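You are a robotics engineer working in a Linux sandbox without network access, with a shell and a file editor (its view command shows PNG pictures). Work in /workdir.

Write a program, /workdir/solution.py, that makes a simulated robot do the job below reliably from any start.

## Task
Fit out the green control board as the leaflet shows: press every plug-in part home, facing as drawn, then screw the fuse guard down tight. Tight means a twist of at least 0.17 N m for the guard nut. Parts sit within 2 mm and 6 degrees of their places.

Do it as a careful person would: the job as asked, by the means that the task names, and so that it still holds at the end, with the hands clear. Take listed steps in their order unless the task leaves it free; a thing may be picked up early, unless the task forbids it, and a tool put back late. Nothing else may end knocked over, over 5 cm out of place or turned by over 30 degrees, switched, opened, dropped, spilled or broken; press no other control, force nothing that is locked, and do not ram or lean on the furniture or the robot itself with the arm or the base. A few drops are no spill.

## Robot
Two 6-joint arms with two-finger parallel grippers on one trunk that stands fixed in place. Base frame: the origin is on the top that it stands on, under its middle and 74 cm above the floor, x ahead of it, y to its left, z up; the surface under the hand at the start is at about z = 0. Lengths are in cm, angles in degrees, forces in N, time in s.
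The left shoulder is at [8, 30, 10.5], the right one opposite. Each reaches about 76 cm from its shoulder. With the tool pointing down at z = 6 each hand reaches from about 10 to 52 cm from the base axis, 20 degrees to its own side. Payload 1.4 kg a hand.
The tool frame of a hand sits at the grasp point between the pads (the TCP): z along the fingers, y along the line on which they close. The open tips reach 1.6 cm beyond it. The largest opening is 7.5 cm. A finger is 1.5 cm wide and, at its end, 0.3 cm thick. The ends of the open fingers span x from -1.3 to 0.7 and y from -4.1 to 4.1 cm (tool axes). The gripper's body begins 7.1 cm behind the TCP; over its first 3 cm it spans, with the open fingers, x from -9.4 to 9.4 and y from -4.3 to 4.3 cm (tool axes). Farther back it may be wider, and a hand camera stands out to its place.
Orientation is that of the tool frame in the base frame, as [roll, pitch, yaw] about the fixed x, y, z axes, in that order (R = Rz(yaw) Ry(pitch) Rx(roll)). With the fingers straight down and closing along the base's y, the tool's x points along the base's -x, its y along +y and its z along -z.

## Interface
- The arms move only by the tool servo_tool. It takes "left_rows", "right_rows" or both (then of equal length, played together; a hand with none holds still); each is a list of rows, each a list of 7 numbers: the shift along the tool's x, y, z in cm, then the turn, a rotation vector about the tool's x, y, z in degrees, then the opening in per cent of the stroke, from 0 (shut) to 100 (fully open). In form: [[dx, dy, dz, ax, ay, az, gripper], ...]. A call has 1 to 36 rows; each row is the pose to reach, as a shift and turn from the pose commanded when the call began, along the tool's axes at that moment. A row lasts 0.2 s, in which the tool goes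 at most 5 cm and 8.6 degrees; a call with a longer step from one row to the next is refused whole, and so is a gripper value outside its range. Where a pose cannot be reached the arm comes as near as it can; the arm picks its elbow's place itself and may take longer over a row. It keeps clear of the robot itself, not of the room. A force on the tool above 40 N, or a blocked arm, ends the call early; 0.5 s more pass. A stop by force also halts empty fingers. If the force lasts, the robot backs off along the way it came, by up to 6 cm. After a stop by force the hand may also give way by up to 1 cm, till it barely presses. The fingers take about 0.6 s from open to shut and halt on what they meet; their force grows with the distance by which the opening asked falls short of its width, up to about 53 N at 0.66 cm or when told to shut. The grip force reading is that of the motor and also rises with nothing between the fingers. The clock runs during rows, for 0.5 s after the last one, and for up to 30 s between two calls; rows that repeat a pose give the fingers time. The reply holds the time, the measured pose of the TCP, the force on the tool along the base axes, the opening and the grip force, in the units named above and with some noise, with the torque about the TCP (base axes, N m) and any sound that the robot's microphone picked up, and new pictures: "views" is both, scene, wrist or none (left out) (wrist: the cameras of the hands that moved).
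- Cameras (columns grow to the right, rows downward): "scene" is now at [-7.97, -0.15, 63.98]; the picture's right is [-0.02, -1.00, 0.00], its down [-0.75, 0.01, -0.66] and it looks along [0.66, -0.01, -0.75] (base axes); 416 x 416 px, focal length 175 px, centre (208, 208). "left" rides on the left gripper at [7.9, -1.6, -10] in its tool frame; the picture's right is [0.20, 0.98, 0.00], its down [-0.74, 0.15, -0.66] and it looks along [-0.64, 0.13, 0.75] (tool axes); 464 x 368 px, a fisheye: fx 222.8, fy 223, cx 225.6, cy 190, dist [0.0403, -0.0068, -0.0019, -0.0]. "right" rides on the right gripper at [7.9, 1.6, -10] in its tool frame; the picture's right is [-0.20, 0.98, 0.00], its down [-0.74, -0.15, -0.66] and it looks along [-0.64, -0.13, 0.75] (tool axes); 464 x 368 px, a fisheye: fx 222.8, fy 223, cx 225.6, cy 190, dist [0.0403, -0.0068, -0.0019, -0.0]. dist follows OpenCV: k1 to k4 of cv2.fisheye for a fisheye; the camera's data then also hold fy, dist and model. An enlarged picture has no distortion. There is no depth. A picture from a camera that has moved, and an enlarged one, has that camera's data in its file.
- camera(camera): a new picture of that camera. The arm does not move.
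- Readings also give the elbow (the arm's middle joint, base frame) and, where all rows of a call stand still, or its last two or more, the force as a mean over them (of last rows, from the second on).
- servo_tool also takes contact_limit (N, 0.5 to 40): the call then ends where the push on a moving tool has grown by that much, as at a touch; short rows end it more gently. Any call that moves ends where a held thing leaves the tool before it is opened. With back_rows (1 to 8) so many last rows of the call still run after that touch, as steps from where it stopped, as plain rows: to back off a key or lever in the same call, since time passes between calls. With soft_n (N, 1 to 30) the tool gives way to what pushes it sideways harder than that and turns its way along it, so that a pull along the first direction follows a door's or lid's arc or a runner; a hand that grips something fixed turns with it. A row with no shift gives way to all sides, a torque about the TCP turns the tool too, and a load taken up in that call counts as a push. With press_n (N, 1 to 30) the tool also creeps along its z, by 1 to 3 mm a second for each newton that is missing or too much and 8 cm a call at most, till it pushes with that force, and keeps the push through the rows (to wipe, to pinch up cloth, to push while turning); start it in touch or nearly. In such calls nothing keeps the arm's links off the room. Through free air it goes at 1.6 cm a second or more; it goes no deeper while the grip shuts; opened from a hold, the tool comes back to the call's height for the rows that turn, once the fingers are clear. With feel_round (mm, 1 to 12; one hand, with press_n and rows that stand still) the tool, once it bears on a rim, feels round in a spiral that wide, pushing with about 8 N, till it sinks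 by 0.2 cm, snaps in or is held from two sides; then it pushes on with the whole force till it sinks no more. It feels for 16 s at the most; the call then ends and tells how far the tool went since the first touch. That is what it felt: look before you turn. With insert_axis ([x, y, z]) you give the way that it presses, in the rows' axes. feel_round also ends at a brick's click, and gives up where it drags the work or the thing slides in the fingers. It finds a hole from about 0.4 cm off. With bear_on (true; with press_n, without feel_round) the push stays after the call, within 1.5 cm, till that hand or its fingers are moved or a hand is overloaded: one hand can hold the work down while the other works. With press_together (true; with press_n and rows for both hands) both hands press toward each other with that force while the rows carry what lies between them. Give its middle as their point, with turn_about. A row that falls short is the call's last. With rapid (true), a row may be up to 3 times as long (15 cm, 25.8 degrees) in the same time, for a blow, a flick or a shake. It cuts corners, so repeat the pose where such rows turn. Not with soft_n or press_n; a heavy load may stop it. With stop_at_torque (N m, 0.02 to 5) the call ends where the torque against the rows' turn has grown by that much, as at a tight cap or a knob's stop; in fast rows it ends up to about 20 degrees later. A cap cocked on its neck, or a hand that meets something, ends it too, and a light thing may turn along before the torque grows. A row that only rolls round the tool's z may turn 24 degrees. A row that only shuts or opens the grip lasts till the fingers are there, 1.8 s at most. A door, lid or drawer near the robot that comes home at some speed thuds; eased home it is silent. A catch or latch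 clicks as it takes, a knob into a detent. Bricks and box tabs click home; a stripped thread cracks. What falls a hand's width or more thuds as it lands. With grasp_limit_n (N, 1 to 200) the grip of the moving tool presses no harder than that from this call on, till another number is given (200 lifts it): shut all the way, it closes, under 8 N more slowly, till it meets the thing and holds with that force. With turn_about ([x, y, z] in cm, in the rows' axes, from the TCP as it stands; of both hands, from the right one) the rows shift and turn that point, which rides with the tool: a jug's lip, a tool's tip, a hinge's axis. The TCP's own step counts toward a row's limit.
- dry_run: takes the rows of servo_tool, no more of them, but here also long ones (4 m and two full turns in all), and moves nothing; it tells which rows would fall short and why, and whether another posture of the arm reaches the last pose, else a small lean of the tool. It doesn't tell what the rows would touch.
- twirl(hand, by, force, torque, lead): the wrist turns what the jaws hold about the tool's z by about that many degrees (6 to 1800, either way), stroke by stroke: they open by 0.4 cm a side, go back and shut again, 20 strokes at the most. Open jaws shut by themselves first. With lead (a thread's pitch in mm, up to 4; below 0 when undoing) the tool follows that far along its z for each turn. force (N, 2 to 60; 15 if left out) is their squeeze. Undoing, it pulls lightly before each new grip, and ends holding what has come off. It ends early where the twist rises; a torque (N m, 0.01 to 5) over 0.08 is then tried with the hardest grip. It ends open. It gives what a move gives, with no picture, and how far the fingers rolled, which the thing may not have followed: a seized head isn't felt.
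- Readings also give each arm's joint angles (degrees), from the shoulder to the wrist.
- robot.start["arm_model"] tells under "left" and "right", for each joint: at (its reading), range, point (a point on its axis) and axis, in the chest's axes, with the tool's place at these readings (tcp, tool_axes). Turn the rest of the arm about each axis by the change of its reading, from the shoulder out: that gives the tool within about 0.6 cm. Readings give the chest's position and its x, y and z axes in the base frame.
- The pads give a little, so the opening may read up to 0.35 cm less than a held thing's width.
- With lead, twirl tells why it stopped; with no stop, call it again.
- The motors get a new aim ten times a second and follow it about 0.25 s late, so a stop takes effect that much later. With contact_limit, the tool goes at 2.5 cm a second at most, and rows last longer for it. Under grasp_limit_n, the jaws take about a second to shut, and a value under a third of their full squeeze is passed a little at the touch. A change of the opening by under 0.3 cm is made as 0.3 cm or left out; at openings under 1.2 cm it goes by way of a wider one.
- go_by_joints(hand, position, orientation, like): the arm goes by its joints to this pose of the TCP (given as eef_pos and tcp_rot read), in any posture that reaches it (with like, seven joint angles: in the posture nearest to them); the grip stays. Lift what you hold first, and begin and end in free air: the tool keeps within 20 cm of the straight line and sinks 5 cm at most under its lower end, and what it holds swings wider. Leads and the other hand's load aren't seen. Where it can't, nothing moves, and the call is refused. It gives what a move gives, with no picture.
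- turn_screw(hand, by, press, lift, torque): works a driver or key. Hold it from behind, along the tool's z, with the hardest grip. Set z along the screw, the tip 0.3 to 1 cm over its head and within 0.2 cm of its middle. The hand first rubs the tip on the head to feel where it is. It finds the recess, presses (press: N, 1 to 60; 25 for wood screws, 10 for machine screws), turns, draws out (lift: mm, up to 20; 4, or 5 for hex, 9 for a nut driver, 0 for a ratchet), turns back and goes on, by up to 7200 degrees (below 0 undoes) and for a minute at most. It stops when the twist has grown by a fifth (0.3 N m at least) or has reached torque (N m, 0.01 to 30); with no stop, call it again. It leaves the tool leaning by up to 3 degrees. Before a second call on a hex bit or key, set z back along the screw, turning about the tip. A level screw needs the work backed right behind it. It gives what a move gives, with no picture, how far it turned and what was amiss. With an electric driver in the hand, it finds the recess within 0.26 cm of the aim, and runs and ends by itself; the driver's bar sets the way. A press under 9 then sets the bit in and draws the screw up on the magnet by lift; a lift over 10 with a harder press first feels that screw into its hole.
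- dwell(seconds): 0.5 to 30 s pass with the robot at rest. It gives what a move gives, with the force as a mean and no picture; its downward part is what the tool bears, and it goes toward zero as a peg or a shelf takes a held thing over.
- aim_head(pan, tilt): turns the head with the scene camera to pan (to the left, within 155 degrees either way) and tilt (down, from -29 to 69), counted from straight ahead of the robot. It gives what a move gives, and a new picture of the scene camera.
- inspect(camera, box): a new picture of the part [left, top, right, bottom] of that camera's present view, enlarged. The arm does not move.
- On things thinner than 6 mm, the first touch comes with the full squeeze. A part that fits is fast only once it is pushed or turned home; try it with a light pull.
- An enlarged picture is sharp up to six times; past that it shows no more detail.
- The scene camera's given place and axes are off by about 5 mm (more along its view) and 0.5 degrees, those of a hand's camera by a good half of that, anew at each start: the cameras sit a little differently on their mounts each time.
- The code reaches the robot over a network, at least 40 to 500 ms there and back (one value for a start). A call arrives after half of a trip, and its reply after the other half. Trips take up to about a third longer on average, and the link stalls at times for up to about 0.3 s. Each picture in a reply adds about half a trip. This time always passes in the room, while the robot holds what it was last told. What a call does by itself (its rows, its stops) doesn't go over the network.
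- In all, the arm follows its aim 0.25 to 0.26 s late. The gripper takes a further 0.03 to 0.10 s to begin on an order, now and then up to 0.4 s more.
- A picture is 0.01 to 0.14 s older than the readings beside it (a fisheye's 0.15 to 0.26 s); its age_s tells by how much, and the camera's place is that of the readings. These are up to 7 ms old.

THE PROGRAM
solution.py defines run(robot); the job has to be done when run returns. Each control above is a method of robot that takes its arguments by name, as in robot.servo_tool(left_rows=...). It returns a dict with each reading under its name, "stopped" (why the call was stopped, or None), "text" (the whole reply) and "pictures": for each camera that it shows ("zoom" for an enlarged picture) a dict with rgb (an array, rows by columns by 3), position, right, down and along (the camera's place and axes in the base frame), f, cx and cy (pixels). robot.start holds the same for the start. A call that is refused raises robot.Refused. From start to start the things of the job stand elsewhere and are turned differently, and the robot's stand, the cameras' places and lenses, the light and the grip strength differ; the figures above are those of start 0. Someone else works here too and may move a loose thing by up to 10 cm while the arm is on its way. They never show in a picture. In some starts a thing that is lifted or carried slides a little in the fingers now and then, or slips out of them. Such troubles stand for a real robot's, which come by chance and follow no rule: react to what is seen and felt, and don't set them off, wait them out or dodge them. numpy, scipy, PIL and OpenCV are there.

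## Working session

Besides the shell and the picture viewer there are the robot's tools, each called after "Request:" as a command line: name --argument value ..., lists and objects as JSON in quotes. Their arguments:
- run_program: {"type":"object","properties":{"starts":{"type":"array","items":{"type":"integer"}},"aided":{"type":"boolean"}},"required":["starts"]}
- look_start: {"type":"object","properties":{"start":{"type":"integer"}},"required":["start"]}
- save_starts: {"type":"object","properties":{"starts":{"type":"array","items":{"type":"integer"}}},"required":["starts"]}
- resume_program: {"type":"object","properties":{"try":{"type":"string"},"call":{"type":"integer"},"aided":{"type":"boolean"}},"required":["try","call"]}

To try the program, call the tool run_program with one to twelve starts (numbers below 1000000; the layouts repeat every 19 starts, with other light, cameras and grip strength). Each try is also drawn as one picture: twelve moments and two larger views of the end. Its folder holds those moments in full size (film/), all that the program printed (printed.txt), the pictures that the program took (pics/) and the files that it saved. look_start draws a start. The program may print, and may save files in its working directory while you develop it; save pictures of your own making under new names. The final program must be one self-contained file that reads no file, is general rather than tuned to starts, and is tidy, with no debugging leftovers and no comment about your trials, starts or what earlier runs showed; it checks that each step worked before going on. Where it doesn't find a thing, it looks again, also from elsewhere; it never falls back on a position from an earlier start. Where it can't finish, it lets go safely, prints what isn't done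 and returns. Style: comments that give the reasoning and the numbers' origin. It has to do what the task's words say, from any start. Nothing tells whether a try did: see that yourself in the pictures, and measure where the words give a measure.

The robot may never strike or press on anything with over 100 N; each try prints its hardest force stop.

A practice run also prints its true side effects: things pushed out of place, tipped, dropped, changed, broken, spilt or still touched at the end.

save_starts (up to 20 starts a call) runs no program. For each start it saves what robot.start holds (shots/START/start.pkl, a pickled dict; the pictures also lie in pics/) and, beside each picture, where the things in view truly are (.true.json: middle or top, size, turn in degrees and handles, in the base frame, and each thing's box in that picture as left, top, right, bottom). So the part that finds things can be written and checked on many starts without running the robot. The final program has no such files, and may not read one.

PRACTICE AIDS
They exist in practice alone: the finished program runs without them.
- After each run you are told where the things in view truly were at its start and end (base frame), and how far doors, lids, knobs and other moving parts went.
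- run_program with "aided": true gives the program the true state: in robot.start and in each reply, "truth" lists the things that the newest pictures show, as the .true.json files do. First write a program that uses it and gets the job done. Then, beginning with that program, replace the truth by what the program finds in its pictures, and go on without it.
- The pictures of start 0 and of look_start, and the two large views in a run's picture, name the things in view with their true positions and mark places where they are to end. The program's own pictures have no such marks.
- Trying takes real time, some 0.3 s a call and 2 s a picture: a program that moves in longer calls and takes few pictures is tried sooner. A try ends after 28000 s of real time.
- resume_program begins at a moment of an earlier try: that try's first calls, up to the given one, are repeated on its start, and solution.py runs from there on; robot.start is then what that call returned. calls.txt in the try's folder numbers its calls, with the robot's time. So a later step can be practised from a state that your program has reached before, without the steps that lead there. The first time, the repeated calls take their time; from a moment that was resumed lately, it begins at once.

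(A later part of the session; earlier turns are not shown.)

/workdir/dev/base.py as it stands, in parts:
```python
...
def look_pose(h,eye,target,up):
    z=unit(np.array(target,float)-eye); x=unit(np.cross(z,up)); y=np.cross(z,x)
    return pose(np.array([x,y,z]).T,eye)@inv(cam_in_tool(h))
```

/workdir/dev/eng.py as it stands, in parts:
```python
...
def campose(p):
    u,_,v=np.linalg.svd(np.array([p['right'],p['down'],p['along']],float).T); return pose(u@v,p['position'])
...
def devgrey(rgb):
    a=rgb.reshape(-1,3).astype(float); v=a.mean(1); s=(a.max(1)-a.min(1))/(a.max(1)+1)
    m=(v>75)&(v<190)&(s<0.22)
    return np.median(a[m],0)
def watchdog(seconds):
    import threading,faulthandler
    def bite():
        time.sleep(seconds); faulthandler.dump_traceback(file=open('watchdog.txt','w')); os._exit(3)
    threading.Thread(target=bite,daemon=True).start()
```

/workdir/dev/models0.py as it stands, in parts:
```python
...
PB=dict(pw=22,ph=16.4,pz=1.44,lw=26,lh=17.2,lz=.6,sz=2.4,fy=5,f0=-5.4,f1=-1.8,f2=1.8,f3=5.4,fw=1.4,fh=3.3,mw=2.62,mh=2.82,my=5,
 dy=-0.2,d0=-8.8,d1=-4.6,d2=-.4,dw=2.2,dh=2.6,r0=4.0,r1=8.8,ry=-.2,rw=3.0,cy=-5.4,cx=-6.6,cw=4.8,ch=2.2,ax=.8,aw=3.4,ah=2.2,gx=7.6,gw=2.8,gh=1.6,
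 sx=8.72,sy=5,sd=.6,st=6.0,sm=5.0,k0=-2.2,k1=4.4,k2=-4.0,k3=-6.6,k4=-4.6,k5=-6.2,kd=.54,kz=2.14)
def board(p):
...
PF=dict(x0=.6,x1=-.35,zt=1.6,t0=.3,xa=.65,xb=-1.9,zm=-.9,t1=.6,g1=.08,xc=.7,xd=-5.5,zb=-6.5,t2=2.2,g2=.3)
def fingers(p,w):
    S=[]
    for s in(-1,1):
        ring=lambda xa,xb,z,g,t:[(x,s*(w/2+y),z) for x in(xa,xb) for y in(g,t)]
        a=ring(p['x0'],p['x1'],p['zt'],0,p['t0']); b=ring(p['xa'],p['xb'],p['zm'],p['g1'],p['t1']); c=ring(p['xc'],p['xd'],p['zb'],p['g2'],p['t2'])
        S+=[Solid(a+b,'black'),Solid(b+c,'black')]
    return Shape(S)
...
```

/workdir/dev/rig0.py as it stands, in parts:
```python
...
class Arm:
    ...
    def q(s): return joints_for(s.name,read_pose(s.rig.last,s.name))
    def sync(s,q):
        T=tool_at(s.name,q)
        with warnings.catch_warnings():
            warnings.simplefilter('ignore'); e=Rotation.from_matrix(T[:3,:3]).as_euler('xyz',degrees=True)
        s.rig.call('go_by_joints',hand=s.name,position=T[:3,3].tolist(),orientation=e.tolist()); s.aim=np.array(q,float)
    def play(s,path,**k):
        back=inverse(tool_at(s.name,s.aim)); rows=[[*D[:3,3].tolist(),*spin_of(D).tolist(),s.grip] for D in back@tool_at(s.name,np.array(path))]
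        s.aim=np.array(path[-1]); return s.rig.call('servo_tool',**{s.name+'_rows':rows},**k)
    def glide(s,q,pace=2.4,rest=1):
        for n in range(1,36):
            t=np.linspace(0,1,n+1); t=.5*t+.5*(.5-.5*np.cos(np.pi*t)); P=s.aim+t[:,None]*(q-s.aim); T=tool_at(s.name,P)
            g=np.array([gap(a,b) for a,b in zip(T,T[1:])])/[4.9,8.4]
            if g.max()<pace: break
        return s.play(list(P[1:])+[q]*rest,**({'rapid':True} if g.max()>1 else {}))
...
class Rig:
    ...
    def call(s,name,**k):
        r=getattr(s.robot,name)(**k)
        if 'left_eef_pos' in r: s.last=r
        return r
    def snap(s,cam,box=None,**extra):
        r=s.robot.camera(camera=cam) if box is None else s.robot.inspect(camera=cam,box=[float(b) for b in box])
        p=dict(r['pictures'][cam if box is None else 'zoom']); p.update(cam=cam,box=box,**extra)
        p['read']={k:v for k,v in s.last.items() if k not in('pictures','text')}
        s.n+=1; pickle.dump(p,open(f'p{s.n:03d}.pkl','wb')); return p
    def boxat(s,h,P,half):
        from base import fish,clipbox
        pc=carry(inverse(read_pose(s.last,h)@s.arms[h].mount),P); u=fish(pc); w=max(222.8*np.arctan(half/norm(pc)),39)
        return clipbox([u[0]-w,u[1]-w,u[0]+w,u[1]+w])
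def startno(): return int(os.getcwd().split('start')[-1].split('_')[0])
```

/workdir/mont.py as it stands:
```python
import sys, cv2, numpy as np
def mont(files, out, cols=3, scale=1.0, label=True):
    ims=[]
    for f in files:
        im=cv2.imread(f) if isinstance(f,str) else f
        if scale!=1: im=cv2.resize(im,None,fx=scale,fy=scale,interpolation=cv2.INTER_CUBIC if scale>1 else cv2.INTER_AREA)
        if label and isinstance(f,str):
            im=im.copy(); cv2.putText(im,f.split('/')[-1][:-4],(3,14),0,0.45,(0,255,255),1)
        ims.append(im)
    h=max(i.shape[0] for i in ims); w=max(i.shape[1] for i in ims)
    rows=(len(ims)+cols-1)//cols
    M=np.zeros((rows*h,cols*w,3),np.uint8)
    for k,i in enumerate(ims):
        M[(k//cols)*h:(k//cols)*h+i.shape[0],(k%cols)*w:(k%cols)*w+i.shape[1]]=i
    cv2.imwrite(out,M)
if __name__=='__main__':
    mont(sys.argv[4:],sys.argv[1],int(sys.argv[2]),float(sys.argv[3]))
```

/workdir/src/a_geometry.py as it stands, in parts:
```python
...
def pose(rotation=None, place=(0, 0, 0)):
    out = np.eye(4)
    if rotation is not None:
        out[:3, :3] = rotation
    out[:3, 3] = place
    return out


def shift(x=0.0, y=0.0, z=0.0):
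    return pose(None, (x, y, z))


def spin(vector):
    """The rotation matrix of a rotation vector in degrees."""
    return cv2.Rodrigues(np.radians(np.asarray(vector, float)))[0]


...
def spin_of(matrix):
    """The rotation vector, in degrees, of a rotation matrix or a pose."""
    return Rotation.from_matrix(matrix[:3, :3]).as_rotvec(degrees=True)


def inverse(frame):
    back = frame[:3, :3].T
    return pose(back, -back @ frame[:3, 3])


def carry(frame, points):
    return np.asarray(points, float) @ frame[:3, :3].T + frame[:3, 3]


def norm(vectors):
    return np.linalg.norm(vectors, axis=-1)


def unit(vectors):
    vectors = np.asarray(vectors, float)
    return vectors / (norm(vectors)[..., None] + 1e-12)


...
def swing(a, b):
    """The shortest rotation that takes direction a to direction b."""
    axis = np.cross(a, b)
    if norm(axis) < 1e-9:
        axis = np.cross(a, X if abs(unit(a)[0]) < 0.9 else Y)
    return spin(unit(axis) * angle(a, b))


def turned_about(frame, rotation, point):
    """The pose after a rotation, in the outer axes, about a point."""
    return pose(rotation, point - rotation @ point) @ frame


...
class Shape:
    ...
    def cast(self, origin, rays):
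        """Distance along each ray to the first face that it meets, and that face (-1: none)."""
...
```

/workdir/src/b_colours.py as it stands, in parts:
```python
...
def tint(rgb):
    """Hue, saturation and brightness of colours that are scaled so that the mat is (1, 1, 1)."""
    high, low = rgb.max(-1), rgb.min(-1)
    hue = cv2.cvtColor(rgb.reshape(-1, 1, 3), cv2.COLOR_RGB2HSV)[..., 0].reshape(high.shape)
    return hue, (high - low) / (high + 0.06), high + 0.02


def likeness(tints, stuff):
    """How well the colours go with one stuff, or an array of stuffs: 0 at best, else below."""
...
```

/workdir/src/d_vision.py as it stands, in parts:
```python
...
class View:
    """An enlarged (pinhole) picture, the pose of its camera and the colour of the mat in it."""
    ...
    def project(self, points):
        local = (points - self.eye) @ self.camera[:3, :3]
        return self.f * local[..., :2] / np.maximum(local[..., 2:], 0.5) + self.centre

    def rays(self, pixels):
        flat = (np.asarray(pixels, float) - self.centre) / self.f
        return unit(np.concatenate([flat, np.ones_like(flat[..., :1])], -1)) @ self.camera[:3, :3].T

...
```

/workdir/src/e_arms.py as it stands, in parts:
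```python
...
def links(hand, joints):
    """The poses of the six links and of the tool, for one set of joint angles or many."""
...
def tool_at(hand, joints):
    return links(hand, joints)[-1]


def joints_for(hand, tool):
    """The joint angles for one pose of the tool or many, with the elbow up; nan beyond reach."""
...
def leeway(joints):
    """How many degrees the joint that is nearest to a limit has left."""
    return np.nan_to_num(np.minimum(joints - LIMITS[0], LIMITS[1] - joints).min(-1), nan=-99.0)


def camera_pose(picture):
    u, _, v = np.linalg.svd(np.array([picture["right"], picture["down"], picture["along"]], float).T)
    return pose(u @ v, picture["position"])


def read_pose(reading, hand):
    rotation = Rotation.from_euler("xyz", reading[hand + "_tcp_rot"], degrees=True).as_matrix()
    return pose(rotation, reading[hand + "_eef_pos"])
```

```bash
cd /workdir/dev; cat > t8.py <<'E'
from models0 import *
B=board(PB); T0=pose(spin(-92*Z),[31.3,-3.8,0])
def coarse(view,shape,frame,others=(),span=70,rolls=(-6,-3,0,3,6),scales=(1,)):
    k=8; n=view.size//k
    small=cv2.resize(view.rgb,(n,n),interpolation=cv2.INTER_AREA); t=tint(small)
    L=np.array([np.maximum(likeness(t,i),-3) for i in range(len(STUFFS))]); L=L-np.log(np.exp(L).mean(0))
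    g=(np.stack(np.meshgrid(np.arange(-6,n+6,1.5),np.arange(-6,n+6,1.5)),-1).reshape(-1,2)+.5)*k-.5
    d,w,f,st=view.cast(g,[(shape,frame)]); m=w==0; g=g[m]; st=st[m]; P=view.eye+view.rays(g)*d[m,None]
    if len(others):
        gg=(np.stack(np.meshgrid(np.arange(n),np.arange(n)),-1).reshape(-1,2)+.5)*k-.5
        L[:,(view.cast(gg,others)[1]>=0).reshape(n,n)]=0
    L=np.pad(L,((0,0),(40,40),(40,40))); r=int(span/k); sh=np.stack(np.meshgrid(np.arange(-r,r+1),np.arange(-r,r+1)),-1).reshape(-1,2)
    c=P.mean(0); ax=unit(c-view.eye); best=(-1e9,)
    for ro in rolls:
        for sc in scales:
            D=shift(*(ax*(sc-1)*norm(c-view.eye)))@turned_about(np.eye(4),spin(ax*ro),c)
            u=np.clip(np.round((view.project(carry(D,P))+.5)/k-.5).astype(int)+40,r,n+79-r)
            s=L[st[:,None],u[:,1,None]+sh[:,1],u[:,0,None]+sh[:,0]].sum(0)
            if s.max()>best[0]: best=(s.max(),D,sh[s.argmax()])
    _,D,s=best; R=swing(ax,view.rays(view.project(c)+s*k))
    return turned_about(D@frame,R,view.eye)
out=[];ims=[]
for k in(0,19,38,57):
  st=pickle.load(open(f'/workdir/runs/009_start{k}/start.pkl','rb'))
  for f in sorted(glob.glob(f'/workdir/runs/009_start{k}/p*.pkl')):
    p=pickle.load(open(f,'rb')); h=p['cam']; C=inverse(read_pose(st,h))@campose(st['pictures'][h])
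    v=View(p,campose(p),devgrey(st['pictures'][h]['rgb'])); oth=[(fingers(PF,7.5),v.camera@inverse(C))]
    T=coarse(v,B,T0,oth,span=int(v.f*.12),scales=(.95,1,1.05))
    F=Fit([v],B,T,oth,reaches=(20,12,7,4,3),spacing=8,spread=(2,2,2,8,8,8),pivot=carry(inverse(T),v.eye+v.rays([232,232])*22))
    out.append(dict(k=k,h=h,tag=p['tag'],file=f,read=read_pose(p['read'],h),aim=p['aim'],mount=C,cam=inverse(F.frame)@v.camera,support=F.support,count=F.count,cov=F.covariance,repcam=v.camera))
pickle.dump(out,open('/workdir/tmp/cal.pkl','wb'))
s=np.array([o['support'] for o in out]); print(len(s),np.percentile(s,[0,2,5,10,50,90]))
E
timeout 300 python3 t8.py
```

```text
234 [0.241 0.62  0.666 0.695 0.796 0.874]
```

```bash
cd /workdir/dev; cat > t9.py <<'E'
from eng import *
from scipy.optimize import least_squares
D=[o for o in pickle.load(open('/workdir/tmp/cal.pkl','rb')) if o['support']>.55 and o['count']>120]
MASS=[0,0,1.2,0.9,.4,.4,.7]
def torque(h,q):
    L=links(h,q); P=[(L[1][:3,3]+L[2][:3,3])/2,(L[2][:3,3]+L[3][:3,3])/2,L[3][:3,3],L[4][:3,3],carry(L[6],[-3.5,0,-9])]; M=[1.4,1.0,.4,.4,.7]; first=[1,2,3,4,5]
    return np.array([sum(m*9.81/100*np.cross(p-L[j][:3,3],-Z)@(L[j][:3,:3]@AXES[j]) for p,m,f in zip(P,M,first) if f>=j) for j in range(6)])
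for o in D: o['q']=joints_for(o['h'],o['read']); o['tau']=torque(o['h'],o['q']); o['lag']=o['aim']-o['q']
print('tau sd',np.std([o['tau'] for o in D],0),'mean',np.mean([o['tau'] for o in D],0))
def solve(k,terms,show=False):
    E=[o for o in D if o['k']==k]; hs=sorted({o['h'] for o in E}); n=6*len(terms)+6
    def feat(o,t):
        return {'off':np.ones(6),'tau':o['tau'],'sg':np.tanh(o['tau']/.1),'lag':np.clip(o['lag']/[.4,1,1,1.2,.8,.8],-1,1),'q':o['q']/100,'sin':np.sin(np.radians(o['q'])),'cos':np.cos(np.radians(o['q']))}[t]
    def res(x,raw=False):
        Bd=pose(spin(x[2]*Z-92*Z),[31.3+x[0],-3.8+x[1],0]); R=[]
        for o in E:
            p=x[3+n*hs.index(o['h']):][:n]; dq=sum(p[6+6*i:12+6*i]*feat(o,t) for i,t in enumerate(terms)) if terms else 0
            C=tool_at(o['h'],o['q']+dq)@o['mount']@pose(spin(p[3:6]),p[:3]); S=Bd@o['cam']; pt=[0,0,16]
            R.append(np.r_[carry(C,pt)-carry(S,pt),spin_of(C[:3,:3]@S[:3,:3].T)])
        R=np.array(R)
        if raw: return R
        pr=np.concatenate([np.r_[x[3+n*i:][:6]/[.3,.3,.3,.4,.4,.4],x[9+n*i:][:n-6]/2] for i in range(len(hs))])
        return np.r_[(R/[.07,.07,.07,.25,.25,.25]).ravel(),pr]
    r=least_squares(res,np.zeros(3+n*len(hs)),loss='soft_l1',max_nfev=12); R=res(r.x,True)
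    print(k,terms,'rms',np.sqrt((R**2).mean(0)).round(2),'board',r.x[:3].round(2))
    if show:
        for i,h in enumerate(hs):
            p=r.x[3+n*i:][:n]; print('  ',h,'cam',p[:6].round(2),*[(t,p[6+6*j:12+6*j].round(2).tolist()) for j,t in enumerate(terms)])
for t in([],['off'],['off','tau']): solve(38,t)
for k in (38,57): solve(k,['off','tau','lag','sg'],True)
solve(57,['off','tau','q'],True)
E
timeout 500 python3 t9.py
```

```text
tau sd [0.    1.776 0.192 0.186 0.135 0.013] mean [ 0.     7.011  5.165  0.242 -0.031 -0.002]
38 [] rms [0.32 0.56 0.25 1.55 1.88 0.39] board [ 0.43 -0.74  3.66]
38 ['off'] rms [0.09 0.08 0.08 0.12 0.18 0.18] board [0.02 0.31 3.33]
38 ['off', 'tau'] rms [0.08 0.07 0.08 0.14 0.16 0.18] board [-0.01  0.34  3.35]
38 ['off', 'tau', 'lag', 'sg'] rms [0.05 0.05 0.07 0.13 0.14 0.11] board [-0.03  0.28  3.24]
   left cam [-0.39  0.07  0.22  0.01  0.54 -0.46] ('off', [1.37, -0.46, 0.14, 1.93, -1.21, -1.9]) ('tau', [0.0, 0.06, 0.24, -0.32, -0.15, 0.01]) ('lag', [-0.2, -0.07, 0.01, -0.09, -0.1, -0.1]) ('sg', [0.0, -0.46, 0.14, 0.25, 0.12, 0.05])
   right cam [-0.23  0.02  0.29  0.17  0.4  -0.22] ('off', [1.69, -0.44, -0.05, -0.31, -2.51, -1.43]) ('tau', [0.0, 0.09, 0.07, 0.46, 0.23, 0.01]) ('lag', [-0.19, -0.09, -0.02, -0.02, -0.09, -0.09]) ('sg', [0.0, -0.44, -0.05, 0.08, 0.02, 0.15])
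57 ['off', 'tau', 'lag', 'sg'] rms [0.06 0.04 0.07 0.14 0.15 0.09] board [0.06 0.15 2.91]
   left cam [ 0.11  0.02 -0.13 -0.13 -0.2   0.31] ('off', [1.32, -0.22, 0.15, 1.88, -1.19, -2.63]) ('tau', [0.0, 0.03, 0.16, 0.12, -0.44, -0.02]) ('lag', [-0.18, -0.1, -0.06, -0.06, -0.1, -0.08]) ('sg', [0.0, -0.22, 0.15, 0.36, 0.11, -0.24])
   right cam [ 0.03 -0.05 -0.24  0.09 -0.09 -0.13] ('off', [1.51, -0.02, -0.09, -0.77, -2.5, -1.5]) ('tau', [0.0, 0.1, 0.18, -0.38, -0.57, 0.0]) ('lag', [-0.19, -0.11, -0.05, -0.06, -0.12, -0.13]) ('sg', [0.0, -0.91, -0.09, 0.28, 0.04, -0.03])
57 ['off', 'tau', 'q'] rms [0.08 0.07 0.09 0.15 0.18 0.18] board [0.01 0.05 2.88]
   left cam [-0.16  0.12 -0.28 -0.13  0.56 -0.57] ('off', [0.86, 0.14, -0.03, 1.01, -1.18, -1.51]) ('tau', [-0.0, -0.01, 0.29, 0.66, 0.15, 0.01]) ('q', [-0.65, -0.19, -0.39, 0.87, -0.19, -0.0])
   right cam [-0.08 -0.04 -0.24  0.12  0.3  -0.53] ('off', [1.39, -0.83, 0.03, -0.38, -2.49, -1.05]) ('tau', [0.0, 0.05, 0.24, 0.01, -0.14, 0.02]) ('q', [-0.02, 0.22, -0.29, -0.36, -0.08, -0.07])
```

```bash
cd /workdir
cat > solution.py <<'E'
import sys; sys.path.insert(0,'/workdir/dev')
from rig0 import *
from base import look_pose
def run(robot):
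    watchdog(400)
    R=Rig(robot); k=startno(); rng=np.random.default_rng(k); L=open('log.txt','w')
    pickle.dump(dict(robot.start),open('start.pkl','wb'))
    def sweep(tag,ys,xs):
        for y in ys:
            cam=R.call('aim_head',pan=float(np.degrees(np.arctan2(y,45))*.7),tilt=55)['pictures']['scene']; C=camera_pose(cam)
            for x in xs:
                pc=carry(inverse(C),[x,y,1]); u=cam['f']*pc[:2]/pc[2]+[cam['cx'],cam['cy']]; w=cam['f']*17/pc[2]
                u=np.clip(u,w,416-w); R.snap('scene',[u[0]-w,u[1]-w,u[0]+w,u[1]+w],tag=tag)
    if k!=76:
        for h,a in R.arms.items():
            s=1 if h=='left' else -1; q=a.q; a.sync(np.array([q[0],0,75,90,0,0.])); a.glide(np.array([100*s,0,75,90,0,0.]))
        sweep('out',[-52,-26,0,26,52],[17,47])
        for h,a in R.arms.items():
            s=1 if h=='left' else -1; a.glide(np.array([0,0,75,90,0,0.])); a.glide(np.array([-15*s,35,45,95,0,0.]))
        sweep('in',[-50,50],[17])
        for h,a in R.arms.items():
            s=1 if h=='left' else -1; a.glide(np.array([15*s,-15,90,75,0,0.]))
    else:
        for h,a in R.arms.items():
            s=1 if h=='left' else -1; a.sync(np.array([15*s,-15,90,75,0,0.]))
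        a=R.arms['right']
        for eye,tg in(([42,-12,16],[61,-13,5]),([46,-4,25],[66,0,19]),([42,-4,16],[61,3,5])):
            best=None
            for up in np.arange(0,360,15):
                u=spin(unit(np.array(tg)-eye)*up)@Z; T=look_pose('right',np.array(eye,float),tg,u); q=joints_for('right',T)
                if leeway(q)>3 and T[2,3]>9 and (best is None or T[0,3]<best[0]): best=(T[0,3],q)
            if best is None: continue
            a.glide(best[1],rest=3); R.snap('right',R.boxat('right',np.array(tg),7),tag='leaf'); R.snap('right',R.boxat('right',np.array(tg),4),tag='leaf')
        a.glide(np.array([-15,-15,90,75,0,0.]))
    if k in(1,2,3,4):
        BAND=np.array([.45,1.3,1.1,1.4,1.0,1.0])
        for h,a in R.arms.items():
            s=1 if h=='left' else -1
            for i in range(3):
                G=pose(spin(Z*(rng.uniform(-70,70)-30*s))@np.diag([-1.,1,-1]),[rng.uniform(22,34),s*rng.uniform(8,20),11]); g=joints_for(h,G)
                if not leeway(g)>3: continue
                g2=joints_for(h,shift(0,0,-1.5)@G); d=np.sign(g2-g+1e-6); trim=d*BAND*.9; e=[]
                n=(2,3,4,2)[k-1]; back=(2.6,2.6,2.6,3.2)[k-1]
                a.glide(g+trim-d*BAND*back,rest=0)
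                for j in range(5):
                    A=g+trim-d*BAND*back; t=np.sin(np.arange(1,n+1)/n*np.pi/2)
                    a.play([A]*2+[A+(g+trim-A)*x for x in t]+[g+trim]); miss=g-a.q; e.append(gap(tool_at(h,a.q),G)); print('  ',miss,file=L)
                    trim=trim+miss*(1 if j==0 else .7)
                T0=tool_at(h,a.q); a0=a.aim.copy(); dev=[]
                for z in(.5,1,1.5):
                    dq=joints_for(h,shift(0,0,-z)@G)-g; a.play([(a.aim+a0+dq)/2,a0+dq]); dev.append((tool_at(h,a.q)[:3,3]-T0[:3,3]).round(2).tolist())
                print('ilc',h,np.round(np.array(e).T,2).tolist(),dev,file=L,flush=True)
            a.glide(np.array([15*s,-15,90,75,0,0.]))
E
```

```text
(no output)
```

Request:
run_program --starts '[1,2,3,4,76,6,7,10,12,14,16,18]'

```text
start 1: the program ran to its end; ended at 116 s after 85 calls; force stops 0; side effects: none; picture: runs/010_start1/film.png
truly, at the start (base frame, cm): white standoff middle [25.5, -52.3, 1.7], turned 65.0 degrees; fuse guard middle [39.2, -37.8, 2.3], turned -95.0 degrees; yellow fuse middle [41.4, -7.9, 0.5], turned 122.0 degrees; green fuse middle [22.0, 2.6, 1.9], turned 107.0 degrees; orange fuse middle [17.0, 0.9, 1.1], turned 180.0 degrees; blue fuse middle [17.6, -4.3, 1.4], turned -180.0 degrees; driver module middle [15.9, 6.6, 1.4], turned -62.0 degrees; driver module middle [46.6, 16.0, 1.4], turned -54.0 degrees; driver module middle [44.3, 27.6, 1.4], turned -32.0 degrees; cube relay middle [46.6, 9.0, 1.4], turned -141.0 degrees; cube relay middle [14.1, 14.6, 1.7], turned 91.0 degrees; processor module middle [13.8, 23.7, 1.1], turned 117.0 degrees; radio module middle [47.1, 25.0, 1.1], turned -116.0 degrees; arming plug middle [12.9, -5.9, 0.7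], turned -76.0 degrees; guard nut middle [16.4, -21.2, 0.8], turned 109.0 degrees; guard nut middle [31.0, -22.3, 1.0], turned 151.0 degrees
truly, at the end (base frame, cm): white standoff middle [17.7, -39.7, 1.7], turned -172.0 degrees; white standoff middle [25.5, -52.3, 1.7], turned 65.0 degrees; fuse guard middle [39.2, -37.8, 2.3], turned -95.0 degrees; yellow fuse middle [41.4, -7.9, 0.5], turned 122.0 degrees; green fuse middle [22.0, 2.6, 1.9], turned 107.0 degrees; orange fuse middle [17.0, 0.9, 1.1], turned 180.0 degrees; blue fuse middle [17.6, -4.3, 1.4], turned -180.0 degrees; driver module middle [15.9, 6.6, 1.4], turned -62.0 degrees; driver module middle [46.6, 16.0, 1.4], turned -54.0 degrees; driver module middle [44.3, 27.6, 1.4], turned -32.0 degrees; cube relay middle [46.6, 9.0, 1.4], turned -141.0 degrees; cube relay middle [14.1, 14.6, 1.7], turned 91.0 degrees; processor module middle [13.8, 23.7, 1.1], turned 117.0 degrees; radio module middle [47.1, 25.0, 1.1], turned -116.0 degrees; arming plug middle [12.9, -5.9, 0.7], turned -76.0 degrees; guard nut middle [16.4, -21.2, 0.8], turned 109.0 degrees

start 2: the program ran to its end; ended at 127 s after 85 calls; force stops 0; side effects: none; picture: runs/010_start2/film.png
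truly, at the start (base frame, cm): white standoff middle [41.9, -12.8, 1.7], turned -21.0 degrees; white standoff middle [39.9, -35.7, 1.7], turned -35.0 degrees; fuse guard middle [25.8, -49.7, 2.3], turned -110.0 degrees; yellow fuse middle [47.1, 18.1, 0.5], turned 20.0 degrees; green fuse middle [30.3, -4.0, 0.5], turned 67.0 degrees; orange fuse middle [39.9, -29.5, 0.5], turned -2.0 degrees; blue fuse middle [29.0, -11.8, 2.5], turned 102.0 degrees; driver module middle [41.5, -3.8, 1.4], turned 42.0 degrees; driver module middle [32.4, 21.2, 1.4], turned -146.0 degrees; driver module middle [37.4, -10.1, 1.0], turned -154.0 degrees; cube relay middle [39.8, 7.3, 3.0], turned -131.0 degrees; cube relay middle [13.9, 12.6, 1.7], turned 24.0 degrees; processor module middle [16.5, 19.3, 1.1], turned -90.0 degrees; radio module middle [42.7, -18.7, 1.1], turned 150.0 degrees; arming plug middle [15.7, -24.9, 0.7], turned -45.0 degrees; guard nut middle [36.2, -23.3, 0.8], turned 89.0 degrees
truly, at the end (base frame, cm): white standoff middle [41.9, -12.8, 1.7], turned -21.0 degrees; white standoff middle [39.9, -35.7, 1.7], turned -35.0 degrees; fuse guard middle [25.8, -49.7, 2.3], turned -110.0 degrees; yellow fuse middle [47.1, 18.1, 0.5], turned 20.0 degrees; green fuse middle [30.3, -4.0, 0.5], turned 67.0 degrees; orange fuse middle [39.9, -29.5, 0.5], turned -2.0 degrees; blue fuse middle [29.0, -11.8, 2.5], turned 102.0 degrees; driver module middle [41.5, -3.8, 1.4], turned 42.0 degrees; driver module middle [32.4, 21.2, 1.4], turned -146.0 degrees; driver module middle [37.4, -10.1, 1.0], turned -154.0 degrees; cube relay middle [39.8, 7.3, 3.0], turned -131.0 degrees; cube relay middle [13.9, 12.6, 1.7], turned 24.0 degrees; processor module middle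 [16.5, 19.3, 1.1], turned -90.0 degrees; radio module middle [42.7, -18.7, 1.1], turned 150.0 degrees; arming plug middle [15.7, -24.9, 0.7], turned -45.0 degrees; guard nut middle [36.2, -23.3, 0.8], turned 89.0 degrees

start 3: the program ran to its end; ended at 118 s after 85 calls; force stops 0; side effects: none; picture: runs/010_start3/film.png
truly, at the start (base frame, cm): white standoff middle [43.1, 15.6, 1.7], turned 72.0 degrees; white standoff middle [35.7, -32.6, 1.7], turned -44.0 degrees; fuse guard middle [36.6, -20.4, 2.3], turned -90.0 degrees; yellow fuse middle [58.3, 31.8, 0.5], turned -55.0 degrees; green fuse middle [29.9, 25.4, 1.6], turned -54.0 degrees; orange fuse middle [46.3, -1.4, 0.5], turned 13.0 degrees; blue fuse middle [38.3, 17.2, 1.9], turned 103.0 degrees; driver module middle [52.4, 15.9, 1.4], turned 53.0 degrees; driver module middle [47.5, 22.3, 1.4], turned 48.0 degrees; driver module middle [22.2, 37.0, 1.4], turned 79.0 degrees; cube relay middle [30.0, 21.0, 1.8], turned 55.0 degrees; cube relay middle [21.7, 24.5, 1.4], turned -63.0 degrees; processor module middle [24.4, 21.2, 1.1], turned 164.0 degrees; radio module middle [50.5, 8.4, 1.1], turned -140.0 degrees; arming plug middle [39.8, 35.4, 1.8], turned 74.0 degrees; guard nut middle [42.7, -24.6, 0.8], turned 124.0 degrees
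truly, at the end (base frame, cm): white standoff middle [43.1, 15.6, 1.7], turned 72.0 degrees; white standoff middle [35.7, -32.6, 1.7], turned -44.0 degrees; fuse guard middle [36.6, -20.4, 2.3], turned -90.0 degrees; yellow fuse middle [58.3, 31.8, 0.5], turned -55.0 degrees; green fuse middle [29.9, 25.4, 1.6], turned -54.0 degrees; orange fuse middle [46.3, -1.4, 0.5], turned 13.0 degrees; blue fuse middle [38.3, 17.2, 1.9], turned 103.0 degrees; driver module middle [52.4, 15.9, 1.4], turned 53.0 degrees; driver module middle [47.5, 22.3, 1.4], turned 48.0 degrees; driver module middle [22.2, 37.0, 1.4], turned 79.0 degrees; cube relay middle [30.0, 21.0, 1.8], turned 55.0 degrees; cube relay middle [21.7, 24.5, 1.4], turned -63.0 degrees; processor module middle [24.4, 21.2, 1.1], turned 164.0 degrees; radio module middle [50.5, 8.4, 1.1], turned -140.0 degrees; arming plug middle [39.8, 35.4, 1.8], turned 74.0 degrees; guard nut middle [42.7, -24.6, 0.8], turned 124.0 degrees

start 4: the program ran to its end; ended at 140 s after 85 calls; force stops 0; side effects: none; picture: runs/010_start4/film.png
truly, at the start (base frame, cm): white standoff middle [43.3, -11.9, 1.7], turned 168.0 degrees; fuse guard middle [34.5, -25.9, 2.3], turned -100.0 degrees; yellow fuse middle [39.2, 29.4, 1.6], turned 90.0 degrees; green fuse middle [19.2, 18.1, 0.5], turned -169.0 degrees; orange fuse middle [20.0, -3.9, 0.5], turned 101.0 degrees; blue fuse middle [21.0, 2.7, 0.5], turned -87.0 degrees; driver module middle [19.8, 25.9, 1.4], turned 28.0 degrees; driver module middle [37.1, 16.6, 2.4], turned -29.0 degrees; driver module middle [45.9, 7.8, 1.4], turned 41.0 degrees; cube relay middle [34.5, 35.7, 2.8], turned -168.0 degrees; cube relay middle [23.8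, 45.5, 1.7], turned 166.0 degrees; processor module middle [50.5, 38.1, 1.1], turned 68.0 degrees; radio module middle [28.1, 1.7, 3.3], turned -167.0 degrees; arming plug middle [45.4, -0.8, 0.7], turned -96.0 degrees; guard nut middle [21.0, -35.7, 0.8], turned -70.0 degrees; guard nut middle [43.0, -6.8, 0.8], turned -112.0 degrees
truly, at the end (base frame, cm): white standoff middle [43.3, -11.9, 1.7], turned 168.0 degrees; white standoff middle [20.8, -9.2, 1.7], turned 103.0 degrees; fuse guard middle [34.5, -25.9, 2.3], turned -100.0 degrees; yellow fuse middle [39.2, 29.4, 1.6], turned 90.0 degrees; green fuse middle [19.2, 18.1, 0.5], turned -169.0 degrees; orange fuse middle [20.0, -3.9, 0.5], turned 101.0 degrees; blue fuse middle [21.0, 2.7, 0.5], turned -87.0 degrees; driver module middle [19.8, 25.9, 1.4], turned 28.0 degrees; driver module middle [37.1, 16.6, 2.4], turned -29.0 degrees; driver module middle [45.9, 7.8, 1.4], turned 41.0 degrees; cube relay middle [34.5, 35.7, 2.8], turned -168.0 degrees; cube relay middle [23.8, 45.5, 1.7], turned 166.0 degrees; processor module middle [50.5, 38.1, 1.1], turned 68.0 degrees; radio module middle [28.1, 1.7, 3.3], turned -167.0 degrees; arming plug middle [45.4, -0.8, 0.7], turned -96.0 degrees; guard nut middle [21.0, -35.7, 0.8], turned -70.0 degrees

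start 76: the program ran to its end; ended at 11 s after 12 calls; force stops 0; side effects: none; picture: runs/010_start76/film.png
truly, at the start (base frame, cm): white standoff middle [26.8, -15.4, 2.3], turned -126.0 degrees; white standoff middle [22.6, -35.7, 1.7], turned 45.0 degrees; fuse guard middle [36.6, -30.4, 2.3], turned -90.0 degrees; yellow fuse middle [51.9, 21.3, 0.5], turned 101.0 degrees; green fuse middle [41.6, 41.1, 0.5], turned 111.0 degrees; orange fuse middle [48.4, -11.3, 0.5], turned -171.0 degrees; blue fuse middle [43.6, 9.9, 0.5], turned 146.0 degrees; driver module middle [48.0, 30.3, 1.3], turned -1.0 degrees; driver module middle [25.8, 38.4, 1.4], turned -159.0 degrees; driver module middle [50.7, 29.2, 1.4], turned -169.0 degrees; cube relay middle [27.7, 35.3, 1.8], turned 89.0 degrees; cube relay middle [48.7, 12.1, 1.7], turned 96.0 degrees; processor module middle [19.2, 11.9, 1.1], turned 144.0 degrees; radio module middle [42.3, 0.7, 1.1], turned -52.0 degrees; arming plug middle [51.0, -1.1, 0.7], turned 114.0 degrees; guard nut middle [44.3, -23.0, 0.8], turned -16.0 degrees
truly, at the end (base frame, cm): white standoff middle [22.6, -35.7, 1.7], turned 45.0 degrees; fuse guard middle [36.6, -30.4, 2.3], turned -90.0 degrees; green fuse middle [41.6, 41.1, 0.5], turned 111.0 degrees; orange fuse middle [48.4, -11.3, 0.5], turned -171.0 degrees; blue fuse middle [43.6, 9.9, 0.5], turned 146.0 degrees; driver module middle [48.0, 30.3, 1.3], turned -1.0 degrees; driver module middle [25.8, 38.4, 1.4], turned -159.0 degrees; driver module middle [50.7, 29.2, 1.4], turned -169.0 degrees; cube relay middle [27.7, 35.3, 1.8], turned 89.0 degrees; cube relay middle [48.7, 12.1, 1.7], turned 96.0 degrees; processor module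 middle [19.2, 11.9, 1.1], turned 144.0 degrees; radio module middle [42.3, 0.7, 1.1], turned -52.0 degrees; arming plug middle [51.0, -1.1, 0.7], turned 114.0 degrees; guard nut middle [44.3, -23.0, 0.8], turned -16.0 degrees; guard nut middle [21.4, -40.7, 0.8], turned 24.0 degrees; guard board middle [33.0, -30.4, 1.2], turned -90.0 degrees

start 6: the program ran to its end; ended at 45 s after 29 calls; force stops 0; side effects: none; picture: runs/010_start6/film.png
truly, at the start (base frame, cm): white standoff middle [44.1, -24.4, 1.7], turned 121.0 degrees; white standoff middle [13.2, -54.0, 2.8], turned -42.0 degrees; fuse guard middle [22.2, -47.0, 2.3], turned -94.0 degrees; yellow fuse middle [43.5, -7.7, 0.5], turned 139.0 degrees; green fuse middle [17.5, 10.8, 0.5], turned -168.0 degrees; orange fuse middle [36.1, -30.7, 0.6], turned 0.0 degrees; blue fuse middle [24.3, -1.5, 1.6], turned -95.0 degrees; driver module middle [25.8, -6.0, 1.6], turned -7.0 degrees; driver module middle [44.5, 7.4, 1.4], turned -80.0 degrees; driver module middle [38.3, -16.6, 1.4], turned -103.0 degrees; cube relay middle [41.9, 20.5, 1.7], turned -25.0 degrees; cube relay middle [17.5, 5.7, 1.7], turned -76.0 degrees; processor module middle [31.9, 19.8, 1.1], turned 22.0 degrees; radio module middle [44.5, -15.8, 1.1], turned 72.0 degrees; arming plug middle [31.2, 8.7, 3.2], turned -7.0 degrees; guard nut middle [30.8, -30.4, 1.5], turned 145.0 degrees
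truly, at the end (base frame, cm): white standoff middle [44.1, -24.4, 1.7], turned 121.0 degrees; fuse guard middle [22.2, -47.0, 2.3], turned -94.0 degrees; yellow fuse middle [43.5, -7.7, 0.5], turned 139.0 degrees; green fuse middle [17.5, 10.8, 0.5], turned -168.0 degrees; orange fuse middle [36.1, -30.7, 0.6], turned 0.0 degrees; blue fuse middle [24.3, -1.5, 1.6], turned -95.0 degrees; driver module middle [25.8, -6.0, 1.6], turned -7.0 degrees; driver module middle [44.5, 7.4, 1.4], turned -80.0 degrees; driver module middle [38.3, -16.6, 1.4], turned -103.0 degrees; cube relay middle [41.9, 20.5, 1.7], turned -25.0 degrees; cube relay middle [17.5, 5.7, 1.7], turned -76.0 degrees; processor module middle [31.9, 19.8, 1.1], turned 22.0 degrees; radio module middle [44.5, -15.8, 1.1], turned 72.0 degrees; arming plug middle [31.2, 8.7, 3.2], turned -7.0 degrees; guard nut middle [30.8, -30.4, 1.5], turned 145.0 degrees; guard board middle [18.6, -46.7, 1.2], turned -94.0 degrees

start 7: the program ran to its end; ended at 40 s after 29 calls; force stops 0; side effects: none; picture: runs/010_start7/film.png
truly, at the start (base frame, cm): white standoff middle [24.8, -33.8, 1.7], turned 103.0 degrees; white standoff middle [13.8, -20.5, 1.7], turned -61.0 degrees; fuse guard middle [36.5, -18.5, 2.3], turned -89.0 degrees; yellow fuse middle [23.9, 10.6, 2.1], turned 0.0 degrees; green fuse middle [20.8, 17.3, 1.9], turned 179.0 degrees; orange fuse middle [43.3, 28.8, 1.6], turned 5.0 degrees; blue fuse middle [31.6, 19.5, 1.1], turned 100.0 degrees; driver module middle [45.8, 22.1, 1.4], turned 83.0 degrees; driver module middle [26.2, 20.5, 1.4], turned -81.0 degrees; driver module middle [37.7, 10.8, 1.0], turned -164.0 degrees; cube relay middle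 [16.7, 25.9, 1.7], turned 54.0 degrees; processor module middle [36.3, 48.8, 1.1], turned -24.0 degrees; radio module middle [26.9, 45.1, 1.1], turned 173.0 degrees; arming plug middle [37.8, 6.7, 0.7], turned 54.0 degrees; guard nut middle [39.0, 0.5, 1.1], turned 85.0 degrees; guard nut middle [25.9, -8.5, 1.9], turned 63.0 degrees
truly, at the end (base frame, cm): white standoff middle [24.8, -33.8, 1.7], turned 103.0 degrees; white standoff middle [13.8, -20.5, 1.7], turned -61.0 degrees; fuse guard middle [36.5, -18.5, 2.3], turned -89.0 degrees; yellow fuse middle [23.9, 10.6, 2.1], turned 0.0 degrees; green fuse middle [20.8, 17.3, 1.9], turned 179.0 degrees; orange fuse middle [43.3, 28.8, 1.6], turned 5.0 degrees; blue fuse middle [31.6, 19.5, 1.1], turned 100.0 degrees; driver module middle [45.8, 22.1, 1.4], turned 83.0 degrees; driver module middle [26.2, 20.5, 1.4], turned -81.0 degrees; driver module middle [37.7, 10.8, 1.0], turned -164.0 degrees; cube relay middle [16.7, 25.9, 1.7], turned 54.0 degrees; processor module middle [36.3, 48.8, 1.1], turned -24.0 degrees; radio module middle [26.9, 45.1, 1.1], turned 173.0 degrees; arming plug middle [37.8, 6.7, 0.7], turned 54.0 degrees; guard nut middle [39.0, 0.5, 1.1], turned 85.0 degrees; guard nut middle [25.9, -8.5, 1.9], turned 63.0 degrees

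start 10: the program ran to its end; ended at 34 s after 29 calls; force stops 0; side effects: none; picture: runs/010_start10/film.png
truly, at the start (base frame, cm): white standoff middle [24.0, -18.9, 1.7], turned 150.0 degrees; white standoff middle [34.8, -9.7, 2.8], turned -119.0 degrees; fuse guard middle [38.8, -12.8, 2.3], turned -104.0 degrees; green fuse middle [55.9, 55.5, 0.5], turned 10.0 degrees; orange fuse middle [35.4, 59.8, 0.5], turned 87.0 degrees; blue fuse middle [10.0, 46.0, 0.5], turned 63.0 degrees; driver module middle [18.4, 32.9, 1.4], turned -169.0 degrees; driver module middle [37.0, 28.2, 2.1], turned 74.0 degrees; driver module middle [28.7, 15.9, 2.4], turned 101.0 degrees; cube relay middle [40.0, 55.3, 1.4], turned 146.0 degrees; cube relay middle [48.8, 46.5, 1.7], turned 115.0 degrees; processor module middle [50.8, 23.6, 1.1], turned -93.0 degrees; radio module middle [25.5, 42.1, 2.2], turned 39.0 degrees; arming plug middle [50.3, 40.6, 0.7], turned 117.0 degrees; guard nut middle [49.4, 11.6, 0.8], turned 172.0 degrees; guard nut middle [26.5, 0.4, 0.8], turned 38.0 degrees
truly, at the end (base frame, cm): white standoff middle [24.0, -18.9, 1.7], turned 150.0 degrees; white standoff middle [34.8, -9.7, 2.8], turned -119.0 degrees; fuse guard middle [38.8, -12.8, 2.3], turned -104.0 degrees; green fuse middle [55.9, 55.5, 0.5], turned 10.0 degrees; orange fuse middle [35.4, 59.8, 0.5], turned 87.0 degrees; blue fuse middle [10.0, 46.0, 0.5], turned 63.0 degrees; driver module middle [18.4, 32.9, 1.4], turned -169.0 degrees; driver module middle [37.0, 28.2, 2.1], turned 74.0 degrees; driver module middle [28.7, 15.9, 2.4], turned 101.0 degrees; cube relay middle [40.0, 55.3, 1.4], turned 146.0 degrees; cube relay middle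 [48.8, 46.5, 1.7], turned 115.0 degrees; processor module middle [50.8, 23.6, 1.1], turned -93.0 degrees; radio module middle [25.5, 42.1, 2.2], turned 39.0 degrees; arming plug middle [50.3, 40.6, 0.7], turned 117.0 degrees; guard nut middle [49.4, 11.6, 0.8], turned 172.0 degrees; guard nut middle [26.5, 0.4, 0.8], turned 38.0 degrees

start 12: the program ran to its end; ended at 33 s after 29 calls; force stops 0; side effects: none; picture: runs/010_start12/film.png
truly, at the start (base frame, cm): white standoff middle [43.3, -28.5, 1.7], turned -44.0 degrees; white standoff middle [41.7, -22.4, 1.7], turned -100.0 degrees; fuse guard middle [34.7, -52.7, 2.3], turned -91.0 degrees; yellow fuse middle [27.5, -10.5, 1.1], turned -85.0 degrees; green fuse middle [10.0, -12.1, 0.5], turned -71.0 degrees; orange fuse middle [22.6, -31.2, 1.4], turned 180.0 degrees; blue fuse middle [11.9, 3.3, 0.5], turned 147.0 degrees; driver module middle [35.6, 2.3, 2.5], turned 90.0 degrees; driver module middle [27.4, 3.2, 2.1], turned -16.0 degrees; driver module middle [44.9, -21.4, 1.4], turned -159.0 degrees; cube relay middle [20.4, -6.9, 1.7], turned -105.0 degrees; cube relay middle [28.8, 17.6, 1.7], turned 37.0 degrees; processor module middle [23.3, 13.8, 1.0], turned 2.0 degrees; radio module middle [20.6, -12.8, 1.2], turned -119.0 degrees; arming plug middle [48.5, 9.9, 0.7], turned -23.0 degrees; guard nut middle [20.3, -36.1, 0.8], turned -141.0 degrees
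truly, at the end (base frame, cm): white standoff middle [43.3, -28.5, 1.7], turned -44.0 degrees; white standoff middle [41.7, -22.4, 1.7], turned -100.0 degrees; fuse guard middle [34.7, -52.7, 2.3], turned -91.0 degrees; yellow fuse middle [27.5, -10.5, 1.1], turned -85.0 degrees; green fuse middle [10.0, -12.1, 0.5], turned -71.0 degrees; orange fuse middle [22.6, -31.2, 1.4], turned 180.0 degrees; blue fuse middle [11.9, 3.3, 0.5], turned 147.0 degrees; driver module middle [35.6, 2.3, 2.5], turned 90.0 degrees; driver module middle [27.4, 3.2, 2.1], turned -16.0 degrees; driver module middle [44.9, -21.4, 1.4], turned -159.0 degrees; cube relay middle [20.4, -6.9, 1.7], turned -105.0 degrees; cube relay middle [28.8, 17.6, 1.7], turned 37.0 degrees; processor module middle [23.3, 13.8, 1.0], turned 2.0 degrees; radio module middle [20.6, -12.8, 1.2], turned -119.0 degrees; arming plug middle [48.5, 9.9, 0.7], turned -23.0 degrees; guard nut middle [20.3, -36.1, 0.8], turned -141.0 degrees

start 14: the program ran to its end; ended at 33 s after 29 calls; force stops 0; side effects: none; picture: runs/010_start14/film.png
truly, at the start (base frame, cm): white standoff middle [41.8, -27.9, 1.7], turned 18.0 degrees; fuse guard middle [41.3, -41.3, 2.3], turned -85.0 degrees; yellow fuse middle [35.2, -2.5, 1.9], turned 90.0 degrees; green fuse middle [10.9, -10.4, 0.5], turned 178.0 degrees; orange fuse middle [32.5, 26.1, 1.0], turned 84.0 degrees; blue fuse middle [49.5, -9.0, 0.5], turned 104.0 degrees; driver module middle [43.0, -17.5, 1.2], turned -140.0 degrees; driver module middle [51.2, 25.7, 1.3], turned 36.0 degrees; driver module middle [45.1, -23.9, 1.4], turned -70.0 degrees; cube relay middle [21.2, 5.9, 1.7], turned -17.0 degrees; cube relay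 middle [48.7, -14.8, 1.7], turned 72.0 degrees; processor module middle [23.4, 18.8, 1.6], turned 167.0 degrees; radio module middle [44.6, -3.2, 1.1], turned -10.0 degrees; arming plug middle [27.2, 0.7, 1.0], turned 93.0 degrees; guard nut middle [20.2, -21.5, 0.8], turned 179.0 degrees; guard board middle [37.8, -41.6, 1.2], turned -85.0 degrees
truly, at the end (base frame, cm): white standoff middle [41.8, -27.9, 1.7], turned 18.0 degrees; white standoff middle [20.0, -12.7, 1.7], turned 123.0 degrees; fuse guard middle [41.3, -41.3, 2.3], turned -85.0 degrees; yellow fuse middle [35.2, -2.5, 1.9], turned 90.0 degrees; green fuse middle [10.9, -10.4, 0.5], turned 178.0 degrees; orange fuse middle [32.5, 26.1, 1.0], turned 84.0 degrees; blue fuse middle [49.5, -9.0, 0.5], turned 104.0 degrees; driver module middle [43.0, -17.5, 1.2], turned -140.0 degrees; driver module middle [51.2, 25.7, 1.3], turned 36.0 degrees; driver module middle [45.1, -23.9, 1.4], turned -70.0 degrees; cube relay middle [21.2, 5.9, 1.7], turned -17.0 degrees; cube relay middle [48.7, -14.8, 1.7], turned 72.0 degrees; processor module middle [23.4, 18.8, 1.6], turned 167.0 degrees; radio module middle [44.6, -3.2, 1.1], turned -10.0 degrees; arming plug middle [27.2, 0.7, 1.0], turned 93.0 degrees; guard nut middle [20.2, -21.5, 0.8], turned 179.0 degrees

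start 16: the program ran to its end; ended at 34 s after 29 calls; force stops 0; side effects: none; picture: runs/010_start16/film.png
truly, at the start (base frame, cm): white standoff middle [25.4, -62.1, 1.7], turned -111.0 degrees; white standoff middle [45.8, -33.4, 1.7], turned -151.0 degrees; fuse guard middle [36.6, -50.4, 2.3], turned -90.0 degrees; yellow fuse middle [45.5, -24.0, 0.5], turned -156.0 degrees; green fuse middle [33.1, -0.4, 1.7], turned 89.0 degrees; orange fuse middle [54.4, 15.5, 0.5], turned -145.0 degrees; blue fuse middle [5.5, -7.1, 0.5], turned -29.0 degrees; driver module middle [45.1, -20.9, 1.4], turned 101.0 degrees; driver module middle [30.8, -6.8, 2.1], turned 134.0 degrees; driver module middle [20.2, 13.1, 1.4], turned 37.0 degrees; cube relay middle [21.8, -2.9, 1.7], turned 28.0 degrees; cube relay middle [43.7, -16.4, 1.7], turned -89.0 degrees; processor module middle [53.5, 6.3, 1.1], turned 47.0 degrees; radio module middle [18.4, -19.3, 1.1], turned 123.0 degrees; arming plug middle [21.6, -9.1, 0.7], turned 133.0 degrees; guard nut middle [46.6, -38.0, 0.8], turned 128.0 degrees
truly, at the end (base frame, cm): white standoff middle [25.4, -62.1, 1.7], turned -111.0 degrees; white standoff middle [45.8, -33.4, 1.7], turned -151.0 degrees; fuse guard middle [36.6, -50.4, 2.3], turned -90.0 degrees; yellow fuse middle [45.5, -24.0, 0.5], turned -156.0 degrees; green fuse middle [33.1, -0.4, 1.7], turned 89.0 degrees; orange fuse middle [54.4, 15.5, 0.5], turned -145.0 degrees; blue fuse middle [5.5, -7.1, 0.5], turned -29.0 degrees; driver module middle [45.1, -20.9, 1.4], turned 101.0 degrees; driver module middle [30.8, -6.8, 2.1], turned 134.0 degrees; driver module middle [20.2, 13.1, 1.4], turned 37.0 degrees;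 cube relay middle [21.8, -2.9, 1.7], turned 28.0 degrees; cube relay middle [43.7, -16.4, 1.7], turned -89.0 degrees; processor module middle [53.5, 6.3, 1.1], turned 47.0 degrees; radio module middle [18.4, -19.3, 1.1], turned 123.0 degrees; arming plug middle [21.6, -9.1, 0.7], turned 133.0 degrees; guard nut middle [46.6, -38.0, 0.8], turned 128.0 degrees

start 18: the program ran to its end; ended at 37 s after 29 calls; force stops 0; side effects: none; picture: runs/010_start18/film.png
truly, at the start (base frame, cm): white standoff middle [21.9, -23.3, 1.7], turned 81.0 degrees; white standoff middle [43.4, -26.4, 1.7], turned -23.0 degrees; fuse guard middle [35.8, -33.9, 2.3], turned -93.0 degrees; yellow fuse middle [38.7, 9.5, 1.1], turned -92.0 degrees; green fuse middle [46.4, 13.2, 1.6], turned -24.0 degrees; orange fuse middle [59.6, 28.4, 0.5], turned -77.0 degrees; blue fuse middle [40.1, -3.6, 1.9], turned 17.0 degrees; driver module middle [20.7, 9.9, 1.4], turned -10.0 degrees; driver module middle [34.3, 11.3, 1.0], turned -81.0 degrees; driver module middle [28.8, 2.5, 2.4], turned 74.0 degrees; cube relay middle [48.0, 2.4, 1.7], turned -57.0 degrees; cube relay middle [24.1, 9.1, 2.3], turned -90.0 degrees; processor module middle [46.4, 36.2, 1.1], turned 104.0 degrees; radio module middle [41.7, 38.4, 1.1], turned 85.0 degrees; arming plug middle [21.3, -1.5, 1.3], turned -43.0 degrees; guard nut middle [29.4, -19.5, 0.8], turned -48.0 degrees
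truly, at the end (base frame, cm): white standoff middle [21.9, -23.3, 1.7], turned 81.0 degrees; white standoff middle [43.4, -26.4, 1.7], turned -23.0 degrees; fuse guard middle [35.8, -33.9, 2.3], turned -93.0 degrees; yellow fuse middle [38.7, 9.5, 1.1], turned -92.0 degrees; green fuse middle [46.4, 13.2, 1.6], turned -24.0 degrees; orange fuse middle [59.6, 28.4, 0.5], turned -77.0 degrees; blue fuse middle [40.1, -3.6, 1.9], turned 17.0 degrees; driver module middle [20.7, 9.9, 1.4], turned -10.0 degrees; driver module middle [34.3, 11.3, 1.0], turned -81.0 degrees; driver module middle [28.8, 2.5, 2.4], turned 74.0 degrees; cube relay middle [48.0, 2.4, 1.7], turned -57.0 degrees; cube relay middle [24.1, 9.1, 2.3], turned -90.0 degrees; processor module middle [46.4, 36.2, 1.1], turned 104.0 degrees; radio module middle [41.7, 38.4, 1.1], turned 85.0 degrees; arming plug middle [21.3, -1.5, 1.3], turned -43.0 degrees; guard nut middle [29.4, -19.5, 0.8], turned -48.0 degrees
```

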